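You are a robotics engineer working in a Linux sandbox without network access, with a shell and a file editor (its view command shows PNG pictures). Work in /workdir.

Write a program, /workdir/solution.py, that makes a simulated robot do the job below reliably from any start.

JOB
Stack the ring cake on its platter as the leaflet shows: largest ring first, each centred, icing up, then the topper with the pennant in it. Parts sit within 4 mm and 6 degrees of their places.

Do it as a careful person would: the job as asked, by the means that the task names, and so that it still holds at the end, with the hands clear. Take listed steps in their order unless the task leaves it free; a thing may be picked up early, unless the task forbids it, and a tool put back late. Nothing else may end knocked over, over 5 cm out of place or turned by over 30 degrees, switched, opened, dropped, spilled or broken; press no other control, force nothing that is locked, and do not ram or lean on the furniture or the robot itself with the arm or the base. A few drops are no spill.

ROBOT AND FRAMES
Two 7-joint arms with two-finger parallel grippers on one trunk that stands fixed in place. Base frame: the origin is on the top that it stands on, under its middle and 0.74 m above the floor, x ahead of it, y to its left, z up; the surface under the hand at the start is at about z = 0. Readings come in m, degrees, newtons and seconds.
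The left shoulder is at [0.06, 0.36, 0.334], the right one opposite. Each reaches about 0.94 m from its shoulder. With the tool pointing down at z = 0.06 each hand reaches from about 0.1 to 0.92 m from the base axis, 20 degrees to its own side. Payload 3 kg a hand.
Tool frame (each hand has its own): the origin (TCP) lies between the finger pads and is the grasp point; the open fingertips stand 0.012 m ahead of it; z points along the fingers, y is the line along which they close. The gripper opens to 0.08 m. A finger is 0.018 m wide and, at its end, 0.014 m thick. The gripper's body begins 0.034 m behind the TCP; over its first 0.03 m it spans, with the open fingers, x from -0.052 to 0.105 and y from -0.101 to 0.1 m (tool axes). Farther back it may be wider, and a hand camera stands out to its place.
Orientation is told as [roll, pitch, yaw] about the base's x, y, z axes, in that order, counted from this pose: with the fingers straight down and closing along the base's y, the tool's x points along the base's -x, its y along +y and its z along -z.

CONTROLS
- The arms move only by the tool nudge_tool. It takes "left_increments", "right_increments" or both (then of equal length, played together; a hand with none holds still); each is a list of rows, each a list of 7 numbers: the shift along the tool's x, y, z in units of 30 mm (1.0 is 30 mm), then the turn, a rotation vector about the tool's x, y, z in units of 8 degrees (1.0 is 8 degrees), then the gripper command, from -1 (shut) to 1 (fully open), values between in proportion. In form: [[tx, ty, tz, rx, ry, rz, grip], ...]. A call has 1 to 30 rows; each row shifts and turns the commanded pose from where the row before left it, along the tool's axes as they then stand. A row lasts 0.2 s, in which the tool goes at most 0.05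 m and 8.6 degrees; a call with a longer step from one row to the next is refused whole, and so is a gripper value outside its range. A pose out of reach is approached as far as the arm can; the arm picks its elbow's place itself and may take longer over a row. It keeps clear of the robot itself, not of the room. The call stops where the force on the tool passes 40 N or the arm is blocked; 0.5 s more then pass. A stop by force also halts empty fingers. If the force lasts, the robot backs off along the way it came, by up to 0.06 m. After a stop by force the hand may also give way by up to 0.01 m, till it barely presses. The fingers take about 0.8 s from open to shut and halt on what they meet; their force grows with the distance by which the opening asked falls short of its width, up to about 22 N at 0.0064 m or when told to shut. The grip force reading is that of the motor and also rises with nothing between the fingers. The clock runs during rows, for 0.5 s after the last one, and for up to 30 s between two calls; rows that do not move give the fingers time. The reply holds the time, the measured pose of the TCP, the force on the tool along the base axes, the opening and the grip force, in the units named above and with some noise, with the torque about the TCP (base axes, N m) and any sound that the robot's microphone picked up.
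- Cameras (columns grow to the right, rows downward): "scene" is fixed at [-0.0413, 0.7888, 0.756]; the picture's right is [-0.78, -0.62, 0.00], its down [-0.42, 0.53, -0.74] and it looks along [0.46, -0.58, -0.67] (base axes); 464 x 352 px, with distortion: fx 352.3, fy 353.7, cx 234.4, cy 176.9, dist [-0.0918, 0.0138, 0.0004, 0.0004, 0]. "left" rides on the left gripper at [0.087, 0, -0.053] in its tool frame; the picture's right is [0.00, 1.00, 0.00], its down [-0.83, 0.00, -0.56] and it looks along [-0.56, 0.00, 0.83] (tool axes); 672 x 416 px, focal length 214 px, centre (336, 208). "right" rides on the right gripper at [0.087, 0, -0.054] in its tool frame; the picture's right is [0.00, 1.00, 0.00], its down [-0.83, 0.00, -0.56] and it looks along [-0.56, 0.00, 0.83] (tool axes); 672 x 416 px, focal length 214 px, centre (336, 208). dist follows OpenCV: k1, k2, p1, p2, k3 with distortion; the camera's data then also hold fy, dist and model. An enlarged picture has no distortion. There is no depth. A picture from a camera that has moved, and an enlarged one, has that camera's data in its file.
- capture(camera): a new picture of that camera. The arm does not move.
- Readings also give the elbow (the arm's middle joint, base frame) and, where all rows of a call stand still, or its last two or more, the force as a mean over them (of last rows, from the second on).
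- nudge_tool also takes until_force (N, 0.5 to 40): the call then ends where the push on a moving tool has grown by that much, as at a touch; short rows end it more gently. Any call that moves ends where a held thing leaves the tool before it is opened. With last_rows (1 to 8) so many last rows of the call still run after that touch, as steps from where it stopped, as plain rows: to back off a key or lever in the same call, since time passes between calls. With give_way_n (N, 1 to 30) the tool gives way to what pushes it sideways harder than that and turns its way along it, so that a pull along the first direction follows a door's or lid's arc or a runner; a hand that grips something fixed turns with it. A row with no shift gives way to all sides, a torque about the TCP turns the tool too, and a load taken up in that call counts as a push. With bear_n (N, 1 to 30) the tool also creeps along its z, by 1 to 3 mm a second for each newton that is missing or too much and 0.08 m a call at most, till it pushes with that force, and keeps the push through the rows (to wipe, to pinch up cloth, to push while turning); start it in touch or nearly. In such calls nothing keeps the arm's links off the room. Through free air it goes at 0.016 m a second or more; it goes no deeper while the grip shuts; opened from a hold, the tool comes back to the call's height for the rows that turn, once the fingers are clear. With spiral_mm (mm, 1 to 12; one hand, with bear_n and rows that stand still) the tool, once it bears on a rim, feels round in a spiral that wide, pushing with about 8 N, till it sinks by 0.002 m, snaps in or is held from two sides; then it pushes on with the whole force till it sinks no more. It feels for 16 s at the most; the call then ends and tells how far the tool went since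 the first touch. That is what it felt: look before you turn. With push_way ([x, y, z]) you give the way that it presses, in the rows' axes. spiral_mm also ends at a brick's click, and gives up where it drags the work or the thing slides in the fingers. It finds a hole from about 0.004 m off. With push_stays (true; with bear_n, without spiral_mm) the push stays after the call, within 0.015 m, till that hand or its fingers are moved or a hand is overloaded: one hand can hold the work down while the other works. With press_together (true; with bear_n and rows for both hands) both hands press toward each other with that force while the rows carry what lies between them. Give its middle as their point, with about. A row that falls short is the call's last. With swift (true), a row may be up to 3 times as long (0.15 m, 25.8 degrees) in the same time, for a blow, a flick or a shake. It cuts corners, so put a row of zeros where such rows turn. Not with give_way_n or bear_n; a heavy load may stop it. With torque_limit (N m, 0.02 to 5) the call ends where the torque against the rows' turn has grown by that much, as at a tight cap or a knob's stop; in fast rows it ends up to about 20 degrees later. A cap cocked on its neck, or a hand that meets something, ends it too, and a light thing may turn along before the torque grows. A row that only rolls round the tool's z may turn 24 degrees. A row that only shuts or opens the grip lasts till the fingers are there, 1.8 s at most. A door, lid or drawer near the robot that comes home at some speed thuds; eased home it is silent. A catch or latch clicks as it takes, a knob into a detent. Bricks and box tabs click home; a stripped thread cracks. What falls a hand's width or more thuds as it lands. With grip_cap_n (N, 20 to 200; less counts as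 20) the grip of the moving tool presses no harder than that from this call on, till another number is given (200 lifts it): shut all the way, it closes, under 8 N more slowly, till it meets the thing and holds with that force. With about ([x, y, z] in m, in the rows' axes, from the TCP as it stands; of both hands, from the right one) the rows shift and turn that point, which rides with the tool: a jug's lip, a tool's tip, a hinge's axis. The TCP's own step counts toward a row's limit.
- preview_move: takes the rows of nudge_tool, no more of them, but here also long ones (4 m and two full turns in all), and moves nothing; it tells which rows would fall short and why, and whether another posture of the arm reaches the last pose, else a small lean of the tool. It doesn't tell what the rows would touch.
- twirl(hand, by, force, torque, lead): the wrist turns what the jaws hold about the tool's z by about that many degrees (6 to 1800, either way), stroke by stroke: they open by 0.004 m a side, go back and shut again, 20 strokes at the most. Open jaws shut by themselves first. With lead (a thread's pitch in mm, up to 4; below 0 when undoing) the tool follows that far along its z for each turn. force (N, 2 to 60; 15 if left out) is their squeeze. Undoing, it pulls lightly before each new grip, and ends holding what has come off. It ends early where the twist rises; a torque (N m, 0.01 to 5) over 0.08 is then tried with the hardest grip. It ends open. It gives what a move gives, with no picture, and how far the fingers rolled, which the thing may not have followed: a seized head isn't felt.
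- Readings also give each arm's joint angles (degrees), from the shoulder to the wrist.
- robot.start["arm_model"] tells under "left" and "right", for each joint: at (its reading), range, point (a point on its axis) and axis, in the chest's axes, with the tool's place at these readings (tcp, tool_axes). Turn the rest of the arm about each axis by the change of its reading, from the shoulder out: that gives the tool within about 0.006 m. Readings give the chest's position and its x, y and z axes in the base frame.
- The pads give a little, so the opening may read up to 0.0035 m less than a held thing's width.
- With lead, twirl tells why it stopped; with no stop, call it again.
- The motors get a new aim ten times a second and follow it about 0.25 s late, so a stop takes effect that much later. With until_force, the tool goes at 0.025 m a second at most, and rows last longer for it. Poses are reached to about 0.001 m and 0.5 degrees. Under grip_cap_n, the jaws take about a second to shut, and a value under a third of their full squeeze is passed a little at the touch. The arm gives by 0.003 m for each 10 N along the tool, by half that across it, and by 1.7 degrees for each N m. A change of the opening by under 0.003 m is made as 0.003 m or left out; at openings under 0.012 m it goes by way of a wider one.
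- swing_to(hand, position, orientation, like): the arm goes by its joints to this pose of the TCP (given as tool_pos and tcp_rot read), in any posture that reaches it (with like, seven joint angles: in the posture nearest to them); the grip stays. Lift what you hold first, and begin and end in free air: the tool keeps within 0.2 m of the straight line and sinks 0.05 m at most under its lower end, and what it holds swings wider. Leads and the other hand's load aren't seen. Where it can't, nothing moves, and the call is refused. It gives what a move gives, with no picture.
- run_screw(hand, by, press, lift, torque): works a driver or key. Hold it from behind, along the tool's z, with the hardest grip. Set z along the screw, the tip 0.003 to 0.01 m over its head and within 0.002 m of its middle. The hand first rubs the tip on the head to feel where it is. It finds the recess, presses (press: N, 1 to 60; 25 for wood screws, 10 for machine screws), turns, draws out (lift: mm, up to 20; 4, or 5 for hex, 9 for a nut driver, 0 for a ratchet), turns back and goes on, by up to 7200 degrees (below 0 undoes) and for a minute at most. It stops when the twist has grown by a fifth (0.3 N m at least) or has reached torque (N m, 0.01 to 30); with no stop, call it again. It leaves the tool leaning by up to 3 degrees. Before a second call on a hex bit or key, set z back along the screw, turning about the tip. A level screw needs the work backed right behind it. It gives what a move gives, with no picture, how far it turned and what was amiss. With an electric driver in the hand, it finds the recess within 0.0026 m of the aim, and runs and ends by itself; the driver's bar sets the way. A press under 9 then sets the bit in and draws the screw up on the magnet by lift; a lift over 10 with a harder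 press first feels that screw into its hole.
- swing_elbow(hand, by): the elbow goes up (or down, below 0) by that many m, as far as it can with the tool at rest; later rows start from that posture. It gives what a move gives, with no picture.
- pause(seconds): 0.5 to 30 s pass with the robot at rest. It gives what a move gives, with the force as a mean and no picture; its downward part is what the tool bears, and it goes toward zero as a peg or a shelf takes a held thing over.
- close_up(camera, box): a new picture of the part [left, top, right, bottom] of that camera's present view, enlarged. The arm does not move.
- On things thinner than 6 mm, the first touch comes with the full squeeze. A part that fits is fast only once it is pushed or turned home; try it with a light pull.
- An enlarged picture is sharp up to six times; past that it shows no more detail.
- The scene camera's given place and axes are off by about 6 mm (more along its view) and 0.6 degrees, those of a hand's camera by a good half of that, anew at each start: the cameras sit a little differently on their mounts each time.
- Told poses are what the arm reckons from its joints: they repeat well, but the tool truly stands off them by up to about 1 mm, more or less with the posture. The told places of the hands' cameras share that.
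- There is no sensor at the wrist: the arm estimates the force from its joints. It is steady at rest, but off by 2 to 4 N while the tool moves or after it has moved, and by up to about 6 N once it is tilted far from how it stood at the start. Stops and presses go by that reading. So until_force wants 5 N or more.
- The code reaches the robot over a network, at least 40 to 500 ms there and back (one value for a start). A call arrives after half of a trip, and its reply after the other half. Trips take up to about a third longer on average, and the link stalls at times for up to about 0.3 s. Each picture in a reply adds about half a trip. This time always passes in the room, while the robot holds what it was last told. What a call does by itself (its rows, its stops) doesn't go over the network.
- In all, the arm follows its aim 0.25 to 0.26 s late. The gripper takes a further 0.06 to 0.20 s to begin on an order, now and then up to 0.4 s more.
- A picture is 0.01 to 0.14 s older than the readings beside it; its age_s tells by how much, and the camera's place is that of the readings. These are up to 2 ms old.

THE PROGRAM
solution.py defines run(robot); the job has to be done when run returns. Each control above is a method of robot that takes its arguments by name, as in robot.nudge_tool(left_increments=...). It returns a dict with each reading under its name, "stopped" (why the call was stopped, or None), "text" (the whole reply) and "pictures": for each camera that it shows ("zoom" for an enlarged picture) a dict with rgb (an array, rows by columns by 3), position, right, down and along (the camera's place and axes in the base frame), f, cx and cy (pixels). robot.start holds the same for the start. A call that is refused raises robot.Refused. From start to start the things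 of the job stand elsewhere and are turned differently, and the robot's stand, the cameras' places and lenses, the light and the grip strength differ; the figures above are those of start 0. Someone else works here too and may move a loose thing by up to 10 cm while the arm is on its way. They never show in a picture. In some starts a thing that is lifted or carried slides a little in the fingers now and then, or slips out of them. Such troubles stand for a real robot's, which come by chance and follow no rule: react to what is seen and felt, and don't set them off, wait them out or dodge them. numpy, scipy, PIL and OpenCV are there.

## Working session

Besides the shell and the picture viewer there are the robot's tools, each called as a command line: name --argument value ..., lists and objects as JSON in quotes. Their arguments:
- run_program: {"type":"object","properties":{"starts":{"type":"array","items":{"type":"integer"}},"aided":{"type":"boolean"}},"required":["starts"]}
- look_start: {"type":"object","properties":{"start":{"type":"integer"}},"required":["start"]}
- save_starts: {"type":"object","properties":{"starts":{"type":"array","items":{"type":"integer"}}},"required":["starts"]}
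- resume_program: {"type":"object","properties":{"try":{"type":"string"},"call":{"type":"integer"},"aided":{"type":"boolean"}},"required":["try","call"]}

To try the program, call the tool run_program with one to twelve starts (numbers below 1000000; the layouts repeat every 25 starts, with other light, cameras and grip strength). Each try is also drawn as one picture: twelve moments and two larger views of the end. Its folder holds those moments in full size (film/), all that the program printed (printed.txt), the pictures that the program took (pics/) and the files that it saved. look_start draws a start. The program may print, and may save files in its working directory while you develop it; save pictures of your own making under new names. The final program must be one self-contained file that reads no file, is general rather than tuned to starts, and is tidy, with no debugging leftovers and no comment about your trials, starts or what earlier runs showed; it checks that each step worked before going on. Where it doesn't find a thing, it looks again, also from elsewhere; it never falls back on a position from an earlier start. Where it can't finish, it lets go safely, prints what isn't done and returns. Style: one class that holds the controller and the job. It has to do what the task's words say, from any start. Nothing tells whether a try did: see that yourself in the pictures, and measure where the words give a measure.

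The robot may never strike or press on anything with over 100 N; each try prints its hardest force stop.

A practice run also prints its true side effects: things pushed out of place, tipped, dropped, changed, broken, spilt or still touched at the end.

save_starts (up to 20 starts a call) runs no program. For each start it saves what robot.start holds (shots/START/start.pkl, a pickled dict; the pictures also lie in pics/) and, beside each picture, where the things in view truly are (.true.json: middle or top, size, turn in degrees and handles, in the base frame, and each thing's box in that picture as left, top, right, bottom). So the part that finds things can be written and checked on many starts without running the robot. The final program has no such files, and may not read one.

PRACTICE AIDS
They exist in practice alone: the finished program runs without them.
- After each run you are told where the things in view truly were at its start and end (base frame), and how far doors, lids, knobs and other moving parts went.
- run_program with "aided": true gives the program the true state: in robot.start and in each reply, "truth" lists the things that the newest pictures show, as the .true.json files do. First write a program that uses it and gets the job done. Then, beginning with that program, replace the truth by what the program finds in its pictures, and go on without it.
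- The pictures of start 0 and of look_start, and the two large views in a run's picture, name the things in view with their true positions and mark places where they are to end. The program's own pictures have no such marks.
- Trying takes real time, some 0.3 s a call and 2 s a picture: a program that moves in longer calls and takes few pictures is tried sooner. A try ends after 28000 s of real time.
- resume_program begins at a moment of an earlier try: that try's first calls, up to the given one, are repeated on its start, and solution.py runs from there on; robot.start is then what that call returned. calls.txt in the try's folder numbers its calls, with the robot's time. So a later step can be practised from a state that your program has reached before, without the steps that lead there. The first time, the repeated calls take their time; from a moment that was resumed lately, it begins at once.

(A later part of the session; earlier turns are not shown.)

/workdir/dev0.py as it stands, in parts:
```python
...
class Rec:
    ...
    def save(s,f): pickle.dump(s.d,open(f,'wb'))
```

View /workdir/m0.png

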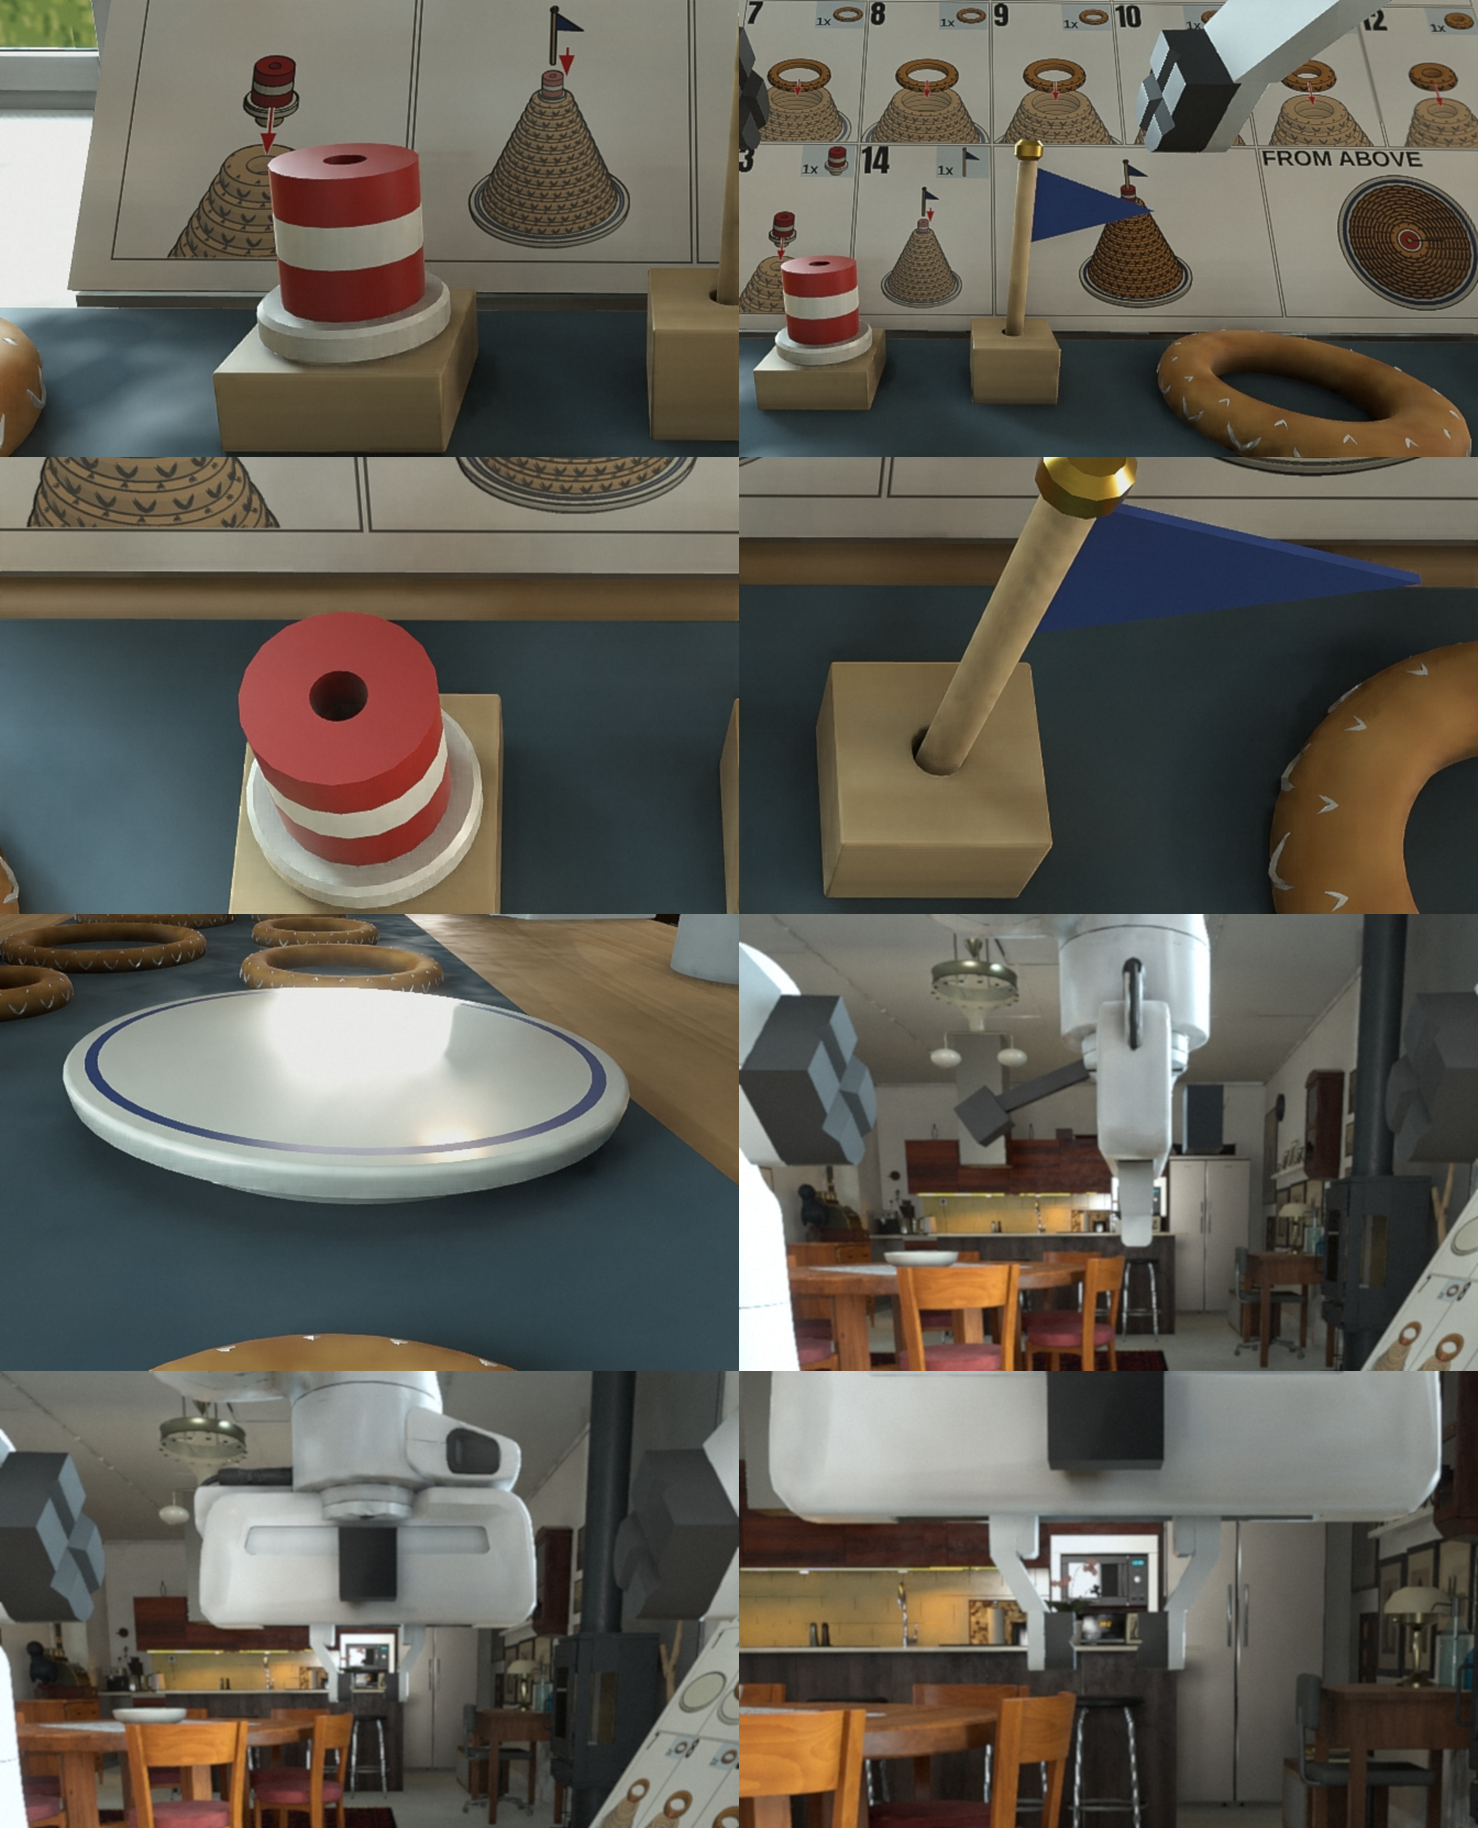

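```bash
cd /workdir; python3 -c "
import pickle,numpy as np
d=pickle.load(open('d0.pkl','rb'))
for k,p in d.items(): print(k,p['position'],p['along'],p['right'],p['f'],p['cx'],p['cy'],p['age_s'])
"; head -24 runs/005_start0/printed.txt | cut -c1-250
```

```text
s0 [0.3025 0.3501 0.3347] [ 0.1576 -0.0017 -0.9875] [-0.0032  1.     -0.0022] 214.1 336.0 208.0 0.11
s1 [0.3591 0.2373 0.272 ] [-0.0021 -0.5618 -0.8272] [ 1.     -0.0093  0.0037] 214.1 336.0 208.0 0.106
s2 [0.2728 0.1495 0.2718] [ 0.5606  0.0058 -0.8281] [-0.003  1.     0.005] 214.1 336.0 208.0 0.136
s3 [0.3603 0.0629 0.273 ] [-0.0015  0.5611 -0.8278] [-1.      0.0023  0.0035] 214.1 336.0 208.0 0.132
s4 [ 0.3028 -0.0999  0.3036] [ 0.1557  0.0032 -0.9878] [0.0053 1.     0.004 ] 214.1 336.0 208.0 0.129
s5 [0.3117 0.0995 0.1728] [ 0.5634  0.0026 -0.8262] [-0.002   1.      0.0017] 214.1 336.0 208.0 0.123
s6 [0.2716 0.2996 0.1516] [ 0.5633 -0.0016 -0.8262] [-5.0e-04  1.0e+00 -2.3e-03] 214.1 336.0 208.0 0.127
low [0.3284 0.23   0.0836] [ 0.9611 -0.0025 -0.276 ] [ 0.0019  1.     -0.0029] 214.1 336.0 208.0 0.11
low_top [0.3284 0.2301 0.0836] [ 0.961  -0.0025 -0.2763] [ 0.0018  1.     -0.003 ] 856.4 100.4 250.4 0.124
low_pen [0.3284 0.2301 0.0836] [ 0.961  -0.0024 -0.2764] [ 0.0017  1.     -0.003 ] 428.2 470.0 165.8 0.138
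hi [0.3932 0.25   0.197 ] [ 0.4091  0.0045 -0.9125] [-5.0e-04  1.0e+00  4.7e-03] 214.1 336.0 208.0 0.126
hi_top [0.3932 0.2499 0.197 ] [ 0.4092  0.0044 -0.9124] [-4.0e-04  1.0e+00  4.6e-03] 1284.6 163.8 69.7 0.129
hi_pen [0.3931 0.2499 0.197 ] [ 0.4093  0.0044 -0.9124] [-4.0e-04  1.0e+00  4.5e-03] 1284.6 748.2 102.7 0.11
plat [0.3196 0.4818 0.0925] [-0.001  -0.9353 -0.3539] [ 1.      0.0012 -0.006 ] 214.1 336.0 208.0 0.13
plat_z [0.3196 0.4818 0.0926] [-9.000e-04 -9.352e-01 -3.541e-01] [ 1.      0.0013 -0.006 ] 642.1 410.1 262.4 0.133
hand_side [ 0.4    -0.199   0.1968] [ 0.006   0.9823 -0.1874] [-1.      0.0055 -0.0029] 214.1 336.0 208.0 0.121
hand_side_z [ 0.4001 -0.199   0.1968] [ 0.006   0.9823 -0.1873] [-1.      0.0055 -0.0028] 642.1 302.7 4.8 0.135
hand_front [ 0.4001 -0.199   0.1968] [ 0.0059  0.9823 -0.1874] [-1.      0.0055 -0.0027] 214.1 336.0 208.0 0.131
hand_front_z [ 0.4001 -0.199   0.1968] [ 0.0059  0.9823 -0.1874] [-1.      0.0055 -0.0027] 642.1 332.4 4.8 0.112
hand_front_zz [ 0.4001 -0.199   0.1967] [ 0.0059  0.9823 -0.1874] [-1.      0.0054 -0.0027] 1283.4 328.8 -76.1 0.125
move [ 0.35 -0.55  0.38] [0.3501, -0.5498, 0.3798] [0.0, 0.0, 0.1] F [-1.1, 1.1, 0.7] w 0.08 0.2 None 4.3
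move [0.36 0.35 0.25] [0.3595, 0.3502, 0.2503] [-0.2, 25.1, 0.2] F [-1.1, 0.0, -1.1] w 0.08 0.1 None 6.3
move [0.36 0.15 0.22] [0.3589, 0.1498, 0.2194] [0.3, 0.0, -90.5] F [0.3, -0.1, -1.0] w 0.08 0.2 None 9.9
move [0.36 0.15 0.22] [0.3606, 0.1499, 0.2192] [0.2, 0.0, 0.2] F [-0.5, 0.7, -0.5] w 0.08 0.0 None 13.5
move [0.36 0.15 0.22] [0.3604, 0.15, 0.2206] [0.1, 0.1, 90.0] F [-1.2, 2.8, -1.0] w 0.08 0.0 None 17.1
move [ 0.36 -0.1   0.22] [0.3598, -0.1, 0.2189] [0.2, 25.2, -0.2] F [1.8, 0.1, 0.4] w 0.08 0.0 None 20.7
move [0.4  0.1  0.12] [0.3998, 0.1002, 0.1204] [0.1, -0.2, 0.2] F [-0.3, 0.6, -2.2] w 0.08 0.1 None 23.1
move [0.36 0.3  0.1 ] [0.3596, 0.2996, 0.0993] [-0.2, -0.2, 0.1] F [1.2, 1.0, -0.2] w 0.08 0.1 None 25.5
move [0.43 0.23 0.1 ] [0.4296, 0.23, 0.0994] [-0.3, -39.8, 0.1] F [0.6, 3.2, -1.5] w 0.08 0.0 None 29.3
low_top 4.00 times; it has an f, cx and cy of its own 856.4
low_pen 2.00 times; it has an f, cx and cy of its own 428.2
move [0.47 0.25 0.13] [0.4703, 0.2503, 0.1303] [0.2, 10.0, 0.1] F [0.0, 3.2, -0.6] w 0.08 0.0 None 32.3
hi_top 6.00 times; it has an f, cx and cy of its own 1284.6
hi_pen 6.00 times; it has an f, cx and cy of its own 1284.6
move [0.32 0.4  0.16] [0.3219, 0.3983, 0.1593] [0.1, 0.1, -89.2] F [0.4, 1.9, -1.6] w 0.08 0.3 None 36.3
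move [0.32 0.38 0.1 ] [0.3201, 0.3797, 0.0999] [-0.4, -35.1, -89.7] F [0.3, -0.4, 0.4] w 0.08 0.1 None 38.3
plat_z 3.00 times; it has an f, cx and cy of its own 642.1
move [0.4  0.25 0.2 ] [0.399, 0.2504, 0.2004] [0.1, -0.1, -0.1] F [0.5, 2.1, 0.4] w 0.08 0.1 None 42.0
grip 0.0200 [0.399, 0.2504, 0.2003] [0.1, -0.1, -0.1] F [0.4, 2.1, 0.4] w 0.0199 0.1 None 43.7
move [ 0.4  -0.1   0.22] [0.4001, -0.1007, 0.2197] [-0.3, -45.0, 90.0] F [2.8, 2.2, -0.9] w 0.08 0.0 None 48.0
hand_side_z 3.00 times; it has an f, cx and cy of its own 642.1
move [0.4  0.25 0.2 ] [0.4007, 0.2499, 0.2006] [0.0, -0.2, -89.7] F [0.3, 0.8, -0.1] w 0.0199 0.0 None 51.8
hand_front_z 3.00 times; it has an f, cx and cy of its own 642.1
hand_front_zz 5.99 times; it has an f, cx and cy of its own 1283.4
```

```bash
cd /workdir; cat > meas.py <<'E'
import pickle,numpy as np,cv2
from scipy.spatial.transform import Rotation as Rot
from scipy.optimize import least_squares
from scipy.ndimage import map_coordinates
d=pickle.load(open('d0.pkl','rb'))
rings={.15:(.44,-.205),.14:(.445,-.025),.13:(.45,.495),.12:(.285,.055),.11:(.31,.435),.10:(.295,-.09),.08:(.47,.12),.07:(.465,.36),.06:(.33,.548),.05:(.44,-.205)}
def cam(p,m):
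    A=np.array([p['right'],p['down'],p['along']]); A=Rot.from_matrix(A).as_matrix()
    return p['position']+A.T@m[:3], Rot.from_rotvec(m[3:]).as_matrix()@A
def proj(p,m,P):
    o,A=cam(p,m); q=(P-o)@A.T
    return np.stack([p['cx']+p['f']*q[...,0]/q[...,2],p['cy']+p['f']*q[...,1]/q[...,2]],-1)
def contour(o,c,D,a,b,th,sg):
    er=np.stack([np.cos(th),np.sin(th),0*th],-1); C=o-c; Rc=D/2-a
    A=(Rc-er@C)/a; B=-C[2]/b
    ph=np.arctan2(B,A)+sg*np.arccos(-1/np.hypot(A,B))
    P=c+(Rc+a*np.cos(ph))[:,None]*er+np.outer(b*np.sin(ph),[0,0,1])
    n=(np.cos(ph)/a)[:,None]*er+np.outer(np.sin(ph)/b,[0,0,1])
    return P,n/np.linalg.norm(n,axis=1)[:,None]
def edges(p,m,c,D,a,b,rng):
    im=p['rgb'].astype(float); s=im[...,0]-im[...,2]; ch=s/(im.sum(2)+30)
    out=[]
    for sg in (1,-1):
        th=np.linspace(0,2*np.pi,90,endpoint=False)
        P,n=contour(cam(p,m)[0],c,D,a,b,th,sg); u=proj(p,m,P); nn=proj(p,m,P+1e-4*n)-u
        T=np.stack([-np.sin(th),np.cos(th),0*th],-1); t=proj(p,m,P+1e-4*T)-u; t/=np.linalg.norm(t,axis=1)[:,None]
        nn-=t*(nn*t).sum(1)[:,None]; nn/=np.linalg.norm(nn,axis=1)[:,None]
        ts=np.arange(-rng,rng+.01,.25); S=u[:,None]+ts[None,:,None]*nn[:,None]
        pr=map_coordinates(ch,[S[...,1]-OFF,S[...,0]-OFF],order=1,cval=np.nan)
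        for i in range(len(th)):
            v=pr[i]
            if np.isnan(v).any() or v[:4].mean()<.2 or v[-4:].mean()>-.03: continue
            g=-np.gradient(v); k=np.argmax(g); w=np.clip(g-g[k]*.4,0,None); tt=(w*ts).sum()/w.sum()
            out.append((th[i],sg,*(u[i]+tt*nn[i]),*nn[i]))
    return np.array(out).reshape(-1,6)
OFF=.5
keys=['s0','s1','s2','s3','s4','s5','s6','low','hi','plat']
x=np.array([0,0,0,0,0,0,.009,.0067,.0117,0])
if __name__=='__main__':
  for it,rng in enumerate([9,5,4,4]):
    obs=[]
    for k in keys:
        for D,xy in rings.items():
            c=np.array([*xy,x[8]]); o,A=cam(d[k],x[:6])
            if (c-o)@A[2]<D: continue
            e=edges(d[k],x[:6],c,D+x[9],x[6],x[7],rng)
            if len(e)>10: obs.append((k,D,e))
    def res(x,sp=False):
        r=[]
        for k,D,e in obs:
            P,_=contour(cam(d[k],x[:6])[0],np.array([*rings[D],x[8]]),D+x[9],x[6],x[7],e[:,0],e[:,1])
            r.append(((proj(d[k],x[:6],P)-e[:,2:4])*e[:,4:]).sum(1))
        return r if sp else np.concatenate(r)
    s=least_squares(res,x,loss='soft_l1',f_scale=.4,x_scale=1e-3); x=s.x
    print(np.round(x*1000,2),np.median(np.abs(res(x))),len(res(x)))
  for k in keys: print(k,' '.join('%d:%.2f'%(D*1000,np.median(np.abs(r))) for (kk,D,e),r in zip(obs,res(x,1)) if kk==k))
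  np.save('m0.npy',x)
E
python3 meas.py
```

```text
[-1.08  6.41  1.98  2.16  5.78  5.15  9.87  8.19 11.78  1.32] 0.4912544323583179 3592
[-1.15  6.    2.63  2.7   5.63  5.3   9.67  8.32 11.05  2.11] 0.3963273375909245 6656
[-1.13  6.    2.66  2.59  5.65  5.37  9.69  8.4  10.96  2.28] 0.3777228554886341 6346
[-1.11  5.99  2.66  2.59  5.67  5.37  9.7   8.4  10.94  2.32] 0.3757936421109589 6310
s0 150:0.31 140:0.33 130:0.22 120:0.25 110:0.29 100:0.16 80:0.42 70:0.34 60:0.57 50:0.18
s1 150:0.21 140:0.19 120:0.41 100:0.28 80:0.37 50:0.28
s2 150:0.30 140:0.38 130:0.24 120:0.34 110:0.35 100:0.35 80:0.38 70:0.62 50:0.37
s3 140:0.72 130:0.34 120:0.75 110:0.37 80:0.52 70:0.67 60:0.24
s4 150:0.31 140:0.43 120:0.32 100:0.28 80:0.48 70:0.35 50:0.53
s5 150:0.18 140:0.45 100:0.52 80:0.39 70:0.60 50:0.42
s6 140:0.68 130:0.28 110:0.53 80:0.45 70:0.59
low 80:0.75 70:1.15
hi 140:0.39 130:0.34 110:1.21 80:0.41 70:0.51
plat 80:1.02 70:0.38
```

```bash
cd /workdir; sed -i 's/g=-np.gradient(v); k=np.argmax(g)/v=pl[i]; g=-np.gradient(v); k=np.argmax(g)/; s/^        for i in range(len(th)):/        pl=map_coordinates(s,[S[...,1]-OFF,S[...,0]-OFF],order=1,cval=np.nan)\n        for i in range(len(th)):/' meas.py; cat >> meas.py <<'E'
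  import matplotlib; matplotlib.use('Agg'); import matplotlib.pyplot as plt
  fig,ax=plt.subplots(5,2,figsize=(16,12))
  for (k,D,e),r in zip(obs,res(x,1)):
    a_=ax.flat[list(rings).index(D)]; dist=np.linalg.norm(cam(d[k],x[:6])[0]-[*rings[D],0])
    for sg,mk in((1,'.'),(-1,'x')):
        q=e[:,1]==sg; a_.plot(np.degrees(e[q,0]),r[q]*dist/214*1000,mk,ms=3,color='C%d'%keys.index(k))
    a_.set_ylim(-2,2); a_.set_title(str(D)); a_.grid(True)
  plt.tight_layout(); plt.savefig('m0.png',dpi=80)
E
python3 meas.py; python3 -c "import cv2,scipy;print(cv2.__version__,scipy.__version__)"
```

```text
[-1.04  6.67  1.68  1.82  5.71  5.56  8.79  8.24 12.16 -0.31] 0.4013392696191431 3592
[-1.13  6.25  2.8   1.84  5.57  5.58  8.62  8.29 10.95  0.63] 0.2899162737611416 6814
[-1.08  6.19  2.94  1.86  5.73  5.62  8.61  8.45 10.7   0.72] 0.2676531162627901 6516
[-1.06  6.16  2.98  1.92  5.79  5.61  8.6   8.47 10.65  0.72] 0.2657696455620045 6507
s0 150:0.45 140:0.32 130:0.13 120:0.17 110:0.16 100:0.17 80:0.20 70:0.12 60:0.21 50:0.36
s1 150:0.19 140:0.25 120:0.30 100:0.20 80:0.37 50:0.51
s2 150:0.23 140:0.26 130:0.21 120:0.32 110:0.34 100:0.34 80:0.20 70:0.27 50:0.19
s3 140:0.36 130:0.23 120:0.61 110:0.27 80:0.47 70:0.26 60:0.24
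s4 150:0.21 140:0.26 120:0.21 100:0.21 80:0.29 70:0.25 50:0.12
s5 150:0.25 140:0.25 100:0.36 80:0.26 70:0.44 50:0.25
s6 140:0.64 130:0.28 110:0.36 80:0.36 70:0.40
low 80:0.70 70:0.44
hi 140:0.33 130:0.31 110:0.37 80:0.22 70:0.38
plat 80:0.74 70:0.47
4.12.0 1.16.1Traceback (most recent call last):
  File "/workdir/meas.py", line 59, in <module>
    import matplotlib; matplotlib.use('Agg'); import matplotlib.pyplot as plt
    ^^^^^^^^^^^^^^^^^
ModuleNotFoundError: No module named 'matplotlib'
```

```bash
cd /workdir; python3 - <<'E'
s=open('meas.py').read(); s=s[:s.index("  import matplotlib")]
s+='''
  W=np.full((1000,1500,3),255,np.uint8)
  cols=[(0,0,255),(0,160,0),(255,0,0),(0,160,200),(200,0,200),(200,160,0),(0,0,0),(128,128,128),(0,80,128),(128,0,0)]
  for (k,D,e),r in zip(obs,res(x,1)):
    o=cam(d[k],x[:6])[0]; P,n=contour(o,np.array([*rings[D],x[8]]),D+x[9],x[6],x[7],e[:,0],e[:,1])
    u=proj(d[k],x[:6],P); sc=((proj(d[k],x[:6],P+1e-3*n)-u)*e[:,4:]).sum(1); mm=-r/sc
    er=np.stack([np.cos(e[:,0]),np.sin(e[:,0]),0*e[:,0]],-1); ph=np.degrees(np.arctan2(n[:,2],(n*er).sum(1)))%360
    i=list(rings).index(D); x0,y0=(i%2)*750,(i//2)*140+70
    cv2.line(W,(x0,y0),(x0+720,y0),(200,200,200)); cv2.putText(W,str(D),(x0,y0-40),0,.5,(0,0,0))
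    for t,v,p_,nr in zip(np.degrees(e[:,0]),mm,ph,(n*er).sum(1)):
        cv2.circle(W,(int(x0+2*t),int(y0-v*40*np.sign(nr))),2 if nr>0 else 1,cols[keys.index(k)],-1)
        cv2.circle(W,(int(4*p_),int(850-v*60)),1,cols[keys.index(k)],-1)
  cv2.line(W,(0,850),(1440,850),(0,0,0))
  for a_ in range(0,361,45): cv2.line(W,(4*a_,790),(4*a_,910),(200,200,200))
  cv2.imwrite('m0.png',W)
'''
open('meas.py','w').write(s)
E
python3 meas.py >/dev/null
```

```text
(no output)
```

View /workdir/m0.png

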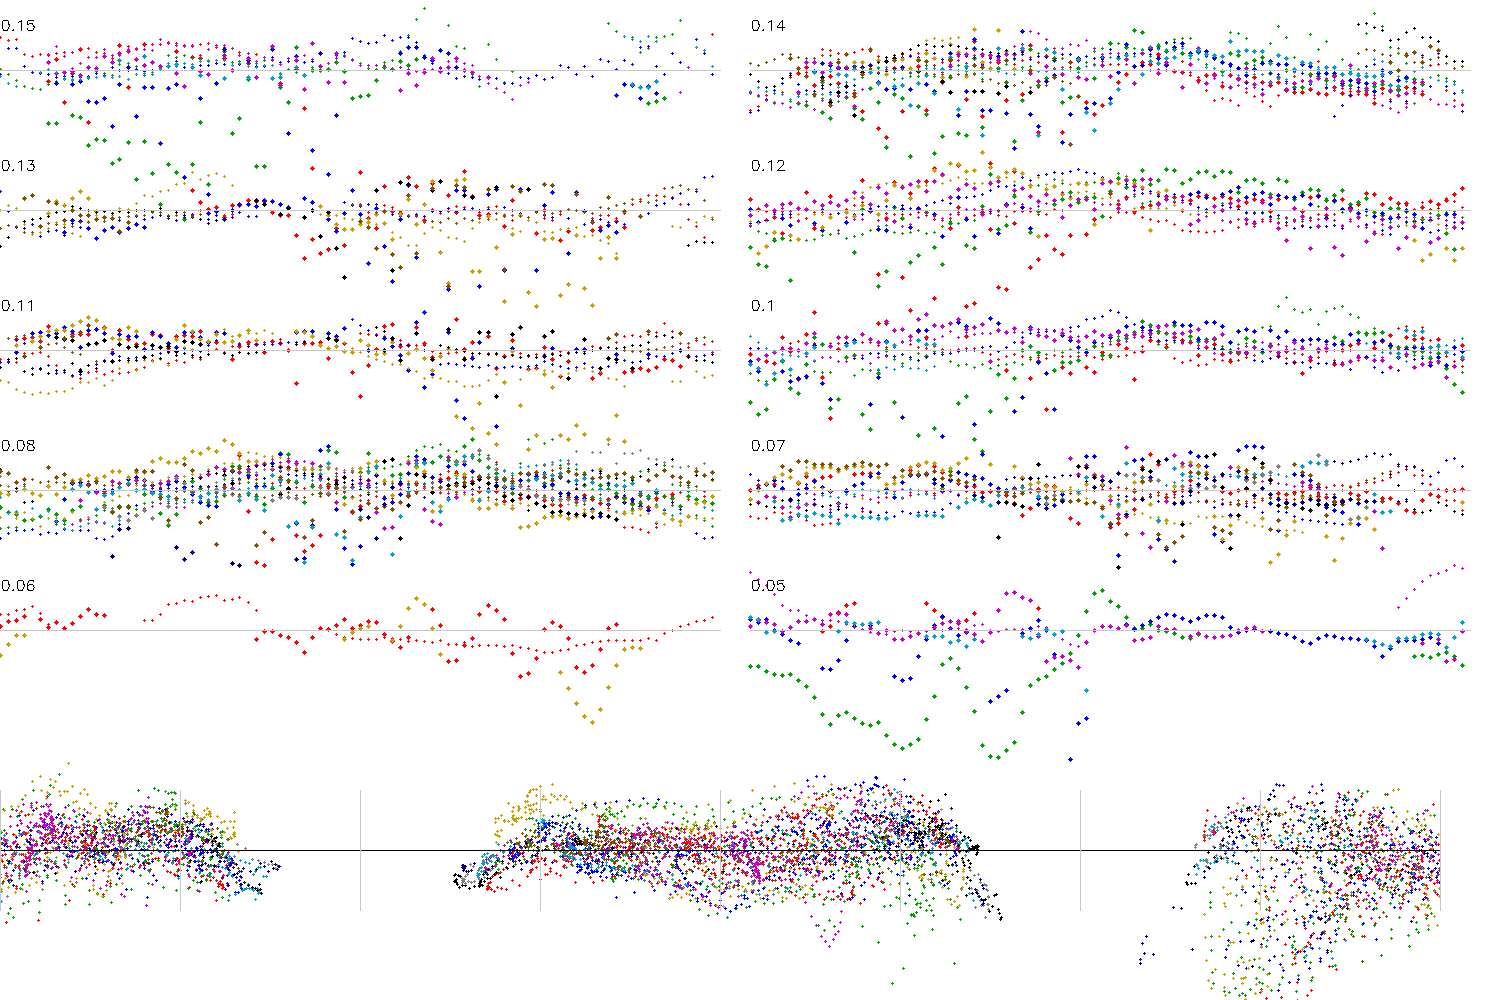

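```bash
cd /workdir; cat > meas2.py <<'E'
from meas import *
x=np.load('m0.npy'); m=x[:6]
def ortho(k,o,eu,ev,nu,nv,s):
    U,V=np.meshgrid(np.arange(nu)*s,np.arange(nv)*s); P=np.array(o)+U[...,None]*eu+V[...,None]*ev
    u=proj(d[k],m,P)-.5
    return cv2.remap(d[k]['rgb'],u[...,0].astype('f4'),u[...,1].astype('f4'),cv2.INTER_LINEAR)[...,::-1].copy()
def grid(im,px,l0,d0,l1,d1):
    for i in range(0,im.shape[1],px): cv2.line(im,(i,0),(i,im.shape[0]),(0,255,255),1); cv2.putText(im,'%d'%(l0+d0*i/px),(i+2,12),0,.4,(255,255,255))
    for i in range(0,im.shape[0],px): cv2.line(im,(0,i),(im.shape[1],i),(0,255,255),1); cv2.putText(im,'%d'%(l1+d1*i/px),(2,i+12),0,.4,(255,255,255))
    return im
ey,ez,ex=np.array([0,1.,0]),np.array([0,0,1.]),np.array([1.,0,0])
a=grid(ortho('low_pen',[.485,.21,.095],-ey,-ez,700,900,1e-4),100,210,-10,95,-10)
b=grid(ortho('low_top',[.485,.30,.06],-ey,-ez,500,450,1e-4),100,300,-10,60,-10)
c=grid(ortho('hi_top',[.5075,.30,.049],-ey,-ex,500,450,1e-4),25,300,-2.5,507.5,-2.5)
e=grid(ortho('s6',[.40,.35,.025],-ey,-ex,500,450,4e-4),25,350,-10,400,-10)
f=grid(ortho('hi_pen',[.5075,.215,.025],-ey,-ex,500,450,1e-4),50,215,-5,507.5,-5)
cv2.imwrite('m0.png',np.hstack([a,np.vstack([b,c]),np.vstack([e,f])]))
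E
python3 meas2.py; python3 - <<'E'
import json,numpy as np
def ray(f,u,v):
    p=json.load(open(f)); return np.array(p['position']),np.array(p['along'])+(u-p['cx'])/p['f']*np.array(p['right'])+(v-p['cy'])/p['f']*np.array(p['down'])
# leaflet right edge y=-0.065 in start0 right picture: top and bottom corners
for u,v in[(296,274),(312,72)]:
    o,r=ray('/workdir/start0/pics/000_right.json',u,v); t=(-.065-o[1])/r[1]; print(o+t*r)
for u,v in[(238,362),(280,143)]:
    o,r=ray('/workdir/start0/pics/000_left.json',u,v); t=(.355-.006-o[1])/r[1]; print(o+t*r)
E
```

```text
[ 0.70235596 -0.065       0.24836457]
[ 0.53805536 -0.065      -0.03163045]
[0.66165136 0.349      0.26659349]
[ 0.53011877  0.349      -0.01859244]
```

View /workdir/m0.png

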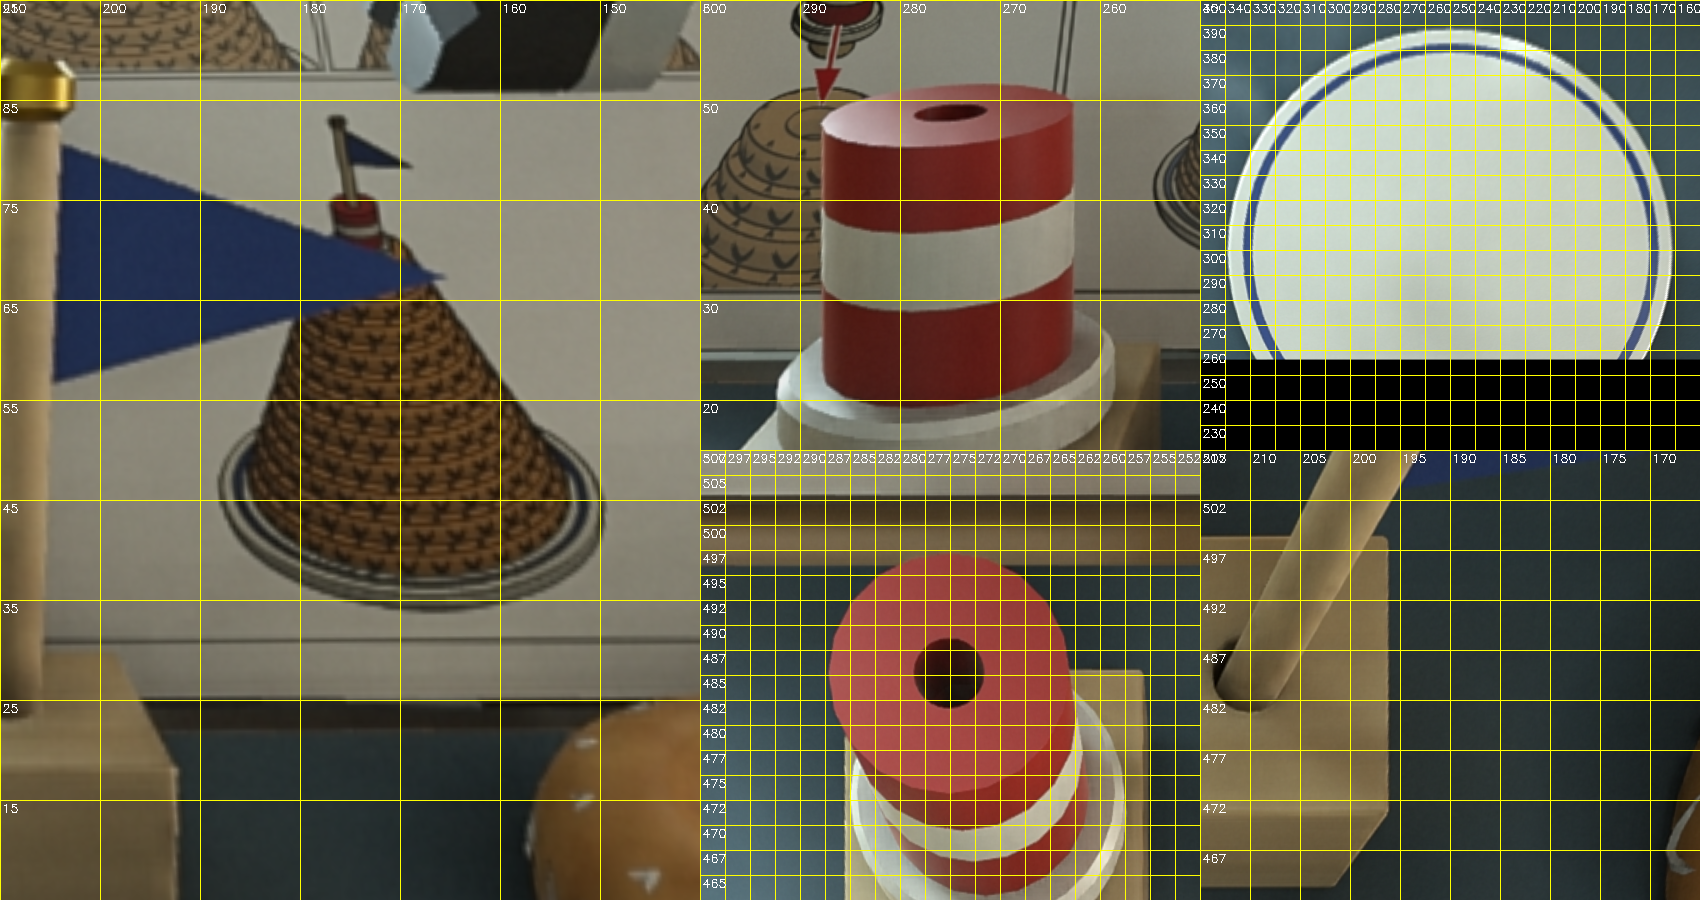

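```bash
cd /workdir; cat > aid1.py <<'E'
import numpy as np, pickle
from scipy.spatial.transform import Rotation as Rot
R0=np.diag([-1.,1,-1]); UP=np.array([0,0,1.])
def rot(yaw=0,pitch=0): return Rot.from_euler('yz',[pitch,yaw],degrees=True).as_matrix()@R0
SH={'left':np.array([.06,.36,.334]),'right':np.array([.06,-.36,.334])}
def boxes(w):
    B=[(-.02,.02,-.102,.102,-.11,-.034),(-.055,.03,-.018,.018,-.11,-.05),(.02,.118,-.016,.016,-.1,-.048),(-.05,.05,-.05,.093,-.3,-.11)]
    for s in(1,-1):
        for x,t,z0,z1 in((.009,.014,-.008,.012),(.0105,.021,-.02,-.008),(.0105,.026,-.034,-.02)):
            a,b=sorted((s*w/2,s*(w/2+t))); B.append((-x,x,a,b,z0,z1))
    B=np.array(B); return (B[:,::2]+B[:,1::2])/2,(B[:,1::2]-B[:,::2])/2
def clear(p,R,w,S):
    c,h=boxes(w); q=np.abs(((S[:,:3]-p)@R)[:,None]-c)-h
    return (np.linalg.norm(np.maximum(q,0),axis=2)+np.minimum(q.max(2),0)-S[:,3:]).min()
def circ(c,r,rad):
    t=np.linspace(0,2*np.pi,max(8,int(r*2*np.pi/.006)),endpoint=False)
    return np.c_[c[0]+r*np.cos(t),c[1]+r*np.sin(t),0*t+c[2],0*t+rad]
class J:
    def __init__(s,robot):
        s.robot=robot; s.last=robot.start; s.w={'left':.08,'right':.08}; s.T={}; s.log=[]; s.upd(robot.start,'start'); s.yaw={'left':0,'right':0}; s.held=None; s.npic=0
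    def upd(s,r,tag):
        if 'left_tool_pos' in r: s.last=r
        for t in r.get('truth',[]):
            k=round(t['size'][0]*1000) if t['name']=='almond cake ring' and False else t['name'].split()[-1]
            if k=='ring': k=round(max(t['size'])*100)*10
            if k in s.T and k!=getattr(s,'held',None) and np.linalg.norm(np.subtract(t['centre'],s.T[k]['centre']))>.0025: print('   MOVED',k,s.T[k]['centre'],t['centre'],t.get('tilt'),tag,s.last['time'])
            s.T[k]=t
        s.log.append((tag,{k:v for k,v in r.items() if k not in('pictures',)},r.get('pictures') if tag.startswith('pic') else None))
    def c(s,k): return np.array(s.T[k]['centre'])
    def pose(s,h): return np.array(s.last[h+'_tool_pos']),Rot.from_euler('xyz',s.last[h+'_tcp_rot'],degrees=True).as_matrix()@R0
    def move(s,h,p,yaw=None,pitch=0,step=.04,hold=1,**kw):
        if yaw is None: yaw=s.yaw[h]
        if abs(yaw-s.yaw[h])>150: s.move(h,(s.pose(h)[0]+p)/2,(yaw+s.yaw[h])/2,0,step,0)
        s.yaw[h]=yaw; R=rot(yaw,pitch)
        p0,Ra=s.pose(h); p=np.array(p,float); rv=Rot.from_matrix(Ra.T@R).as_rotvec()
        n=int(max(1,np.ceil(np.linalg.norm(p-p0)/step),np.ceil(np.degrees(np.linalg.norm(rv))/8)))
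        g=s.w[h]/.04-1
        rows=[[*((Ra@Rot.from_rotvec(rv*i/n).as_matrix()).T@(p-p0)/n/.03),*(np.degrees(rv)/n/8),g] for i in range(n)]+[[0]*6+[g]]*hold
        rows=[[float(v) for v in r] for r in rows]
        for i in range(0,len(rows),30):
            r=s.robot.nudge_tool(**{h+'_increments':rows[i:i+30]},**kw); s.upd(r,'move')
            head=r['text'].split('time:')[0].strip(); tail=r['text'].split('chest axes')[1].split('\n',1)[1:]
            e=s.pose(h)[0]-p
            if r['stopped'] or head or tail or (i+30>=len(rows) and np.linalg.norm(e)>.003): print('   !',h,p.round(4),yaw,'err',e.round(4),r['time'],r['stopped'],'|',head[:150] if not r['stopped'] else '',tail)
            if r['stopped']: break
        if s.held is not None and s.held in s.T:
            p,R=s.pose(h); t=s.T[s.held]; rel=(s.c(s.held)-p)@R*1000
            if s.rel is not None and (np.linalg.norm(rel-s.rel[0])>2.5 or abs(t['tilt']-s.rel[1])>1.5): print('   SLID',s.held,s.rel[0].round(1),'->',rel.round(1),'tilt',t['tilt'],'at',p,t['centre'],r['time'],'w',r[h+'_gripper_width'],r[h+'_gripper_force'])
            s.rel=(rel,t['tilt'])
        return r
    def fine(s,h,p,yaw=None,**kw):
        r=s.move(h,p,yaw,**kw)
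        if not r['stopped'] and np.linalg.norm(s.pose(h)[0]-p)>.001: s.move(h,p,yaw,**kw)
    def grip(s,h,w):
        s.w[h]=w; r=s.robot.nudge_tool(**{h+'_increments':[[0]*6+[w/.04-1]]*2}); s.upd(r,'grip'); return r[h+'_gripper_width'],r[h+'_gripper_force']
    def pic(s,h,tag):
        r=s.robot.capture(camera=h); s.upd(r,'pic %s %s'%(h,tag)); s.lp=r['pictures'][h]
    def zoom(s,h,tag,P,k):
        p=s.lp; d=P-p['position']; z=d@p['along']; u=p['cx']+p['f']*(d@p['right'])/z; v=p['cy']+p['f']*(d@p['down'])/z
        u=np.clip(u,336/k,672-336/k); v=np.clip(v,208/k,416-208/k)
        s.upd(s.robot.close_up(camera=h,box=[float(u-336/k),float(v-208/k),float(u+336/k),float(v+208/k)]),'pic %s zoom %s'%(h,tag))
    def obst(s,skip):
        S=[]
        for k in s.T:
            if k==skip: continue
            c=s.c(k)
            if isinstance(k,int): S.append(circ(c,k/2000-.0085,.0085))
            elif k=='platter': S.append(circ(c,.08,.01))
            elif k=='topper': S.append([[*c[:2],c[2]+z,r] for z,r in((-.018,.025),(0,.014),(.012,.014))])
            elif k=='pennant':
                S.append([[c[0],c[1]+.019,c[2]+z,.005] for z in np.arange(-.04,.04,.005)]+[[c[0],c[1]+.02,.015,.018]]+[[c[0],c[1]+y,c[2]+.022,r] for y,r in((.01,.01),(0,.008),(-.01,.005),(-.02,.003))])
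            elif k=='leaflet':
                Y,Z=np.meshgrid(np.arange(-.21,.211,.01),np.arange(0,.27,.01)); S.append(np.c_[c[0]-.095+.5*Z.ravel(),c[1]+Y.ravel(),Z.ravel(),0*Z.ravel()])
        y=s.by-.445; X,Z=np.meshgrid(np.arange(.2,.53,.01),np.arange(0,.14,.01)); S.append(np.c_[X.ravel(),y+0*X.ravel(),Z.ravel(),0*Z.ravel()])
        return np.vstack(S)
    def az(s,h,p): d=p-SH[h]; return np.degrees(np.arctan2(d[1],d[0])),np.hypot(*d[:2])
    def park(s,h):
        p=s.pose(h)[0]; sg=1 if h=='left' else -1
        if p[2]<.3: s.move(h,[p[0],p[1],.33])
        s.move(h,[.36,sg*.62,.38],0)
    def use(s,h):
        if s.active!=h:
            if s.active: s.park(s.active)
            s.active=h
    def goto(s,h,p,yaw):
        q=s.pose(h)[0]; z=max(s.top+.06,.11,p[2])
        if q[2]<z-.005: s.move(h,[*q[:2],z],hold=0)
        s.move(h,[*p[:2],z],yaw,hold=0 if z>p[2] else 1)
        if z>p[2]: s.move(h,p)
    def plan(s,k,c,arm,w,z):
        S=s.obst(k); S=S[np.linalg.norm(S[:,:2]-c[:2],axis=1)<.25]; best=None; pl=s.c('platter')
        for h in SH:
            for yaw in range(-180,181,10):
                for sg in((1,-1) if arm else (1,)):
                    R=rot(yaw); p=np.r_[c[:2],z]+sg*arm*R[:,1]; a,r=s.az(h,p)
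                    if not(-150<yaw-a<100 and .24<r<.775): continue
                    sc=min(clear(p,R,w,S),.012)*1000-abs(yaw-a)/60-50*max(0,.3-r)-50*max(0,r-.72)+(3 if h=='right' else 0)
                    if best is None or sc>best[0]: best=(sc,h,yaw,p,sg,clear(p,R,w,S))
        return best[1:]
    def ring(s,D):
        for attempt in range(4):
            c=s.c(D); wall=D>70; arm=D/2000-.0082 if wall else 0; wo=.032 if wall else min(.08,D/1000+.016)
            h,yaw,p,sg,cl=s.plan(D,c,arm,wo,c[2]+.0075); s.use(h); s.w[h]=wo
            print('ring',D,h,yaw,sg,'clear %.4f'%cl,c,s.T[D]['tilt'],s.last['time'])
            s.goto(h,p+.07*UP,yaw); s.pic(h,'look %d'%D)
            if np.linalg.norm(s.c(D)-c)>.002: continue
            s.fine(h,p+.02*UP)
            if np.linalg.norm(s.c(D)-c)>.002: continue
            r=s.move(h,p,step=.01,until_force=6)
            g=s.grip(h,(.0163 if wall else D/1000-.001)-SQ); print('   grip',g); s.held=D; s.rel=None
            s.move(h,p+.03*UP,step=.015); s.pic(h,'lift %d'%D); print('   in hand',s.rel[0].round(1),s.rel[1],s.last[h+'_gripper_width'],s.last[h+'_gripper_force'])
            pl=s.c('platter'); best=None
            for y2 in range(-180,181,10):
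                q=np.r_[pl[:2],0]+sg*arm*rot(y2)[:,1]; a,r=s.az(h,q)
                sc=-abs(y2-yaw)/90-100*max(0,.32-r)-abs(y2-a)/200
                if -150<y2-a<100 and(best is None or sc>best[0]): best=(sc,y2)
            y2=best[1]; z=max(s.top+.013+.02,.08)
            s.move(h,[*p[:2],z],step=.03,hold=0)
            tgt=lambda dz: np.r_[s.c('platter')[:2],s.top+.0066+dz]-rot(y2)@s.rel[0]/1000
            rel0=s.rel[0]
            s.move(h,[*tgt(0)[:2],z],y2,step=.03)
            if np.linalg.norm(s.rel[0]-rel0)>25:
                s.held=None; s.pic(h,'lost %d'%D); s.grip(h,wo); s.move(h,[*s.pose(h)[0][:2],.25],pitch=20); s.pic(h,'lost2 %d'%D); s.pic('scene','lost'); print('   LOST',s.T[D]); s.move(h,s.pose(h)[0]); continue
            s.fine(h,tgt(.012)); s.pic(h,'over %d'%D)
            s.fine(h,tgt(.005)); s.move(h,tgt(-.0005),step=.003,until_force=5)
            s.held=None; s.grip(h,wo); s.move(h,s.pose(h)[0]+.06*UP,step=.02); s.pic(h,'placed %d'%D)
            print('   placed',((s.c(D)-pl)*1000).round(),s.T[D]['tilt'],s.T[D]['foot_top_z'])
            if np.linalg.norm((s.c(D)-s.c('platter'))[:2])<.003: s.top+=.0133; return
    def observe(s,h,P,yaw,tag):
        o='left' if h=='right' else 'right'
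        R=rot(yaw,-45); look=R@[-.56,0,.83]; look=np.r_[look[:2]/np.linalg.norm(look[:2])*np.cos(.35),-np.sin(.35)]
        s.move(o,P-.27*look-R@[.087,0,-.053],yaw,-45); return o
    def topper(s):
        c=s.c('topper'); h,yaw,p,sg,cl=s.plan('topper',c,0,.04,.047); print('topper',h,yaw,cl,s.last['time']); s.use(h); s.w[h]=.04
        s.goto(h,p+.06*UP,yaw); s.pic(h,'look topper'); s.zoom(h,'look topper',c+.02*UP,4)
        s.fine(h,p+.02*UP); s.move(h,p,step=.01,until_force=6); print('   grip',s.grip(h,.019)); s.held='topper'; s.rel=None
        s.move(h,p+.03*UP,step=.01); s.pic(h,'lift topper'); s.move(h,[*p[:2],s.top+.07],step=.03)
        y2=60 if h=='right' else -60
        tgt=lambda dz: np.r_[s.c(50)[:2],s.top+.0105+dz]-rot(y2)@s.rel[0]/1000
        s.move(h,tgt(.03),y2,step=.03); s.fine(h,tgt(.015)); s.pic(h,'over topper'); s.zoom(h,'over topper',np.r_[s.c(50)[:2],s.top+.01],2.5)
        o=s.observe(h,np.r_[s.c(50)[:2],s.top+.02],-120 if h=='right' else 120,''); s.pic(o,'side topper'); s.zoom(o,'side topper',np.r_[s.c(50)[:2],s.top+.02],6)
        s.move(h,tgt(-.002),step=.003,until_force=5); print('   at',s.T['topper'],s.pose(h)[0])
        s.held=None; s.grip(h,.04); s.move(h,s.pose(h)[0]+.05*UP,step=.02); s.pic(h,'placed topper'); s.zoom(o,'side placed topper',np.r_[s.c(50)[:2],s.top+.02],6)
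        print('   placed',s.T['topper'],s.T[50])
        s.h=h
    def pennant(s):
        h=s.h; o='left' if h=='right' else 'right'; yaw=90 if h=='right' else -90; s.top+=.04
        keep=s.pose(o)[0]; ky=s.yaw[o]; s.park(o)
        c=s.c('pennant'); p=np.array([c[0],c[1]+.0185,.075]); s.w[h]=.02
        s.goto(h,p+.05*UP,yaw); s.pic(h,'look pennant'); s.zoom(h,'look pennant',c,2.5)
        s.fine(h,p+.03*UP); s.move(h,p,step=.01,until_force=6); print('   grip',s.grip(h,0),s.pose(h)[0],s.last[h+'_wrist_force']); s.held='pennant'; s.rel=None
        s.pic(h,'gripped pennant')
        s.move(h,p+.035*UP,step=.01); s.pic(h,'lift pennant'); s.zoom(h,'lift pennant',c+.02*UP,3); print('   ',s.T['pennant'],s.rel)
        s.move(h,[*p[:2],s.top+.10],step=.03)
        t=s.c('topper')+.0205*UP
        q=t+(.071+.004)*UP
        s.move(h,q+.02*UP,step=.03); s.fine(h,q); s.move(o,keep,ky,-45)
        s.pic(h,'over pennant'); s.zoom(h,'over pennant',t,6); s.pic(o,'side pennant'); s.zoom(o,'side pennant',t+.01*UP,6)
        print('   ',s.T['pennant'],s.rel,s.pose(h)[0],t)
        r=s.move(h,q-.035*UP,step=.003,until_force=5); print('   ',s.T['pennant'],s.T['topper'],s.pose(h)[0],r[h+'_wrist_force'])
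        s.zoom(o,'side in',t+.01*UP,4)
        s.held=None; s.grip(h,.02); s.move(h,s.pose(h)[0]+.05*UP,step=.01); s.pic(h,'placed pennant'); s.pic(o,'side placed pennant')
        print('   placed',s.T['pennant'],s.T['topper'])
    def run(s):
        s.active=None; s.top=.025; s.by=s.c('topper')[1]-.13
        for h in SH: s.park(h)
        for h,sg in(('left',1),('right',-1)):
            s.use(h)
            for p,yaw,pitch in(([.38,sg*.33,.25],0,25),([.38,sg*.1,.2],-90*sg,10),([.38,sg*.1,.2],70*sg,0)):
                s.move(h,p,yaw,pitch,hold=2); s.pic(h,'survey')
        for D in range(150,49,-10): s.ring(D)
        s.topper(); s.pennant()
SQ=.0022
def run(robot):
    j=J(robot)
    try: j.run()
    finally: pickle.dump(j.log,open('log.pkl','wb'))
E
cp aid1.py solution.py
```

```text
(no output)
```

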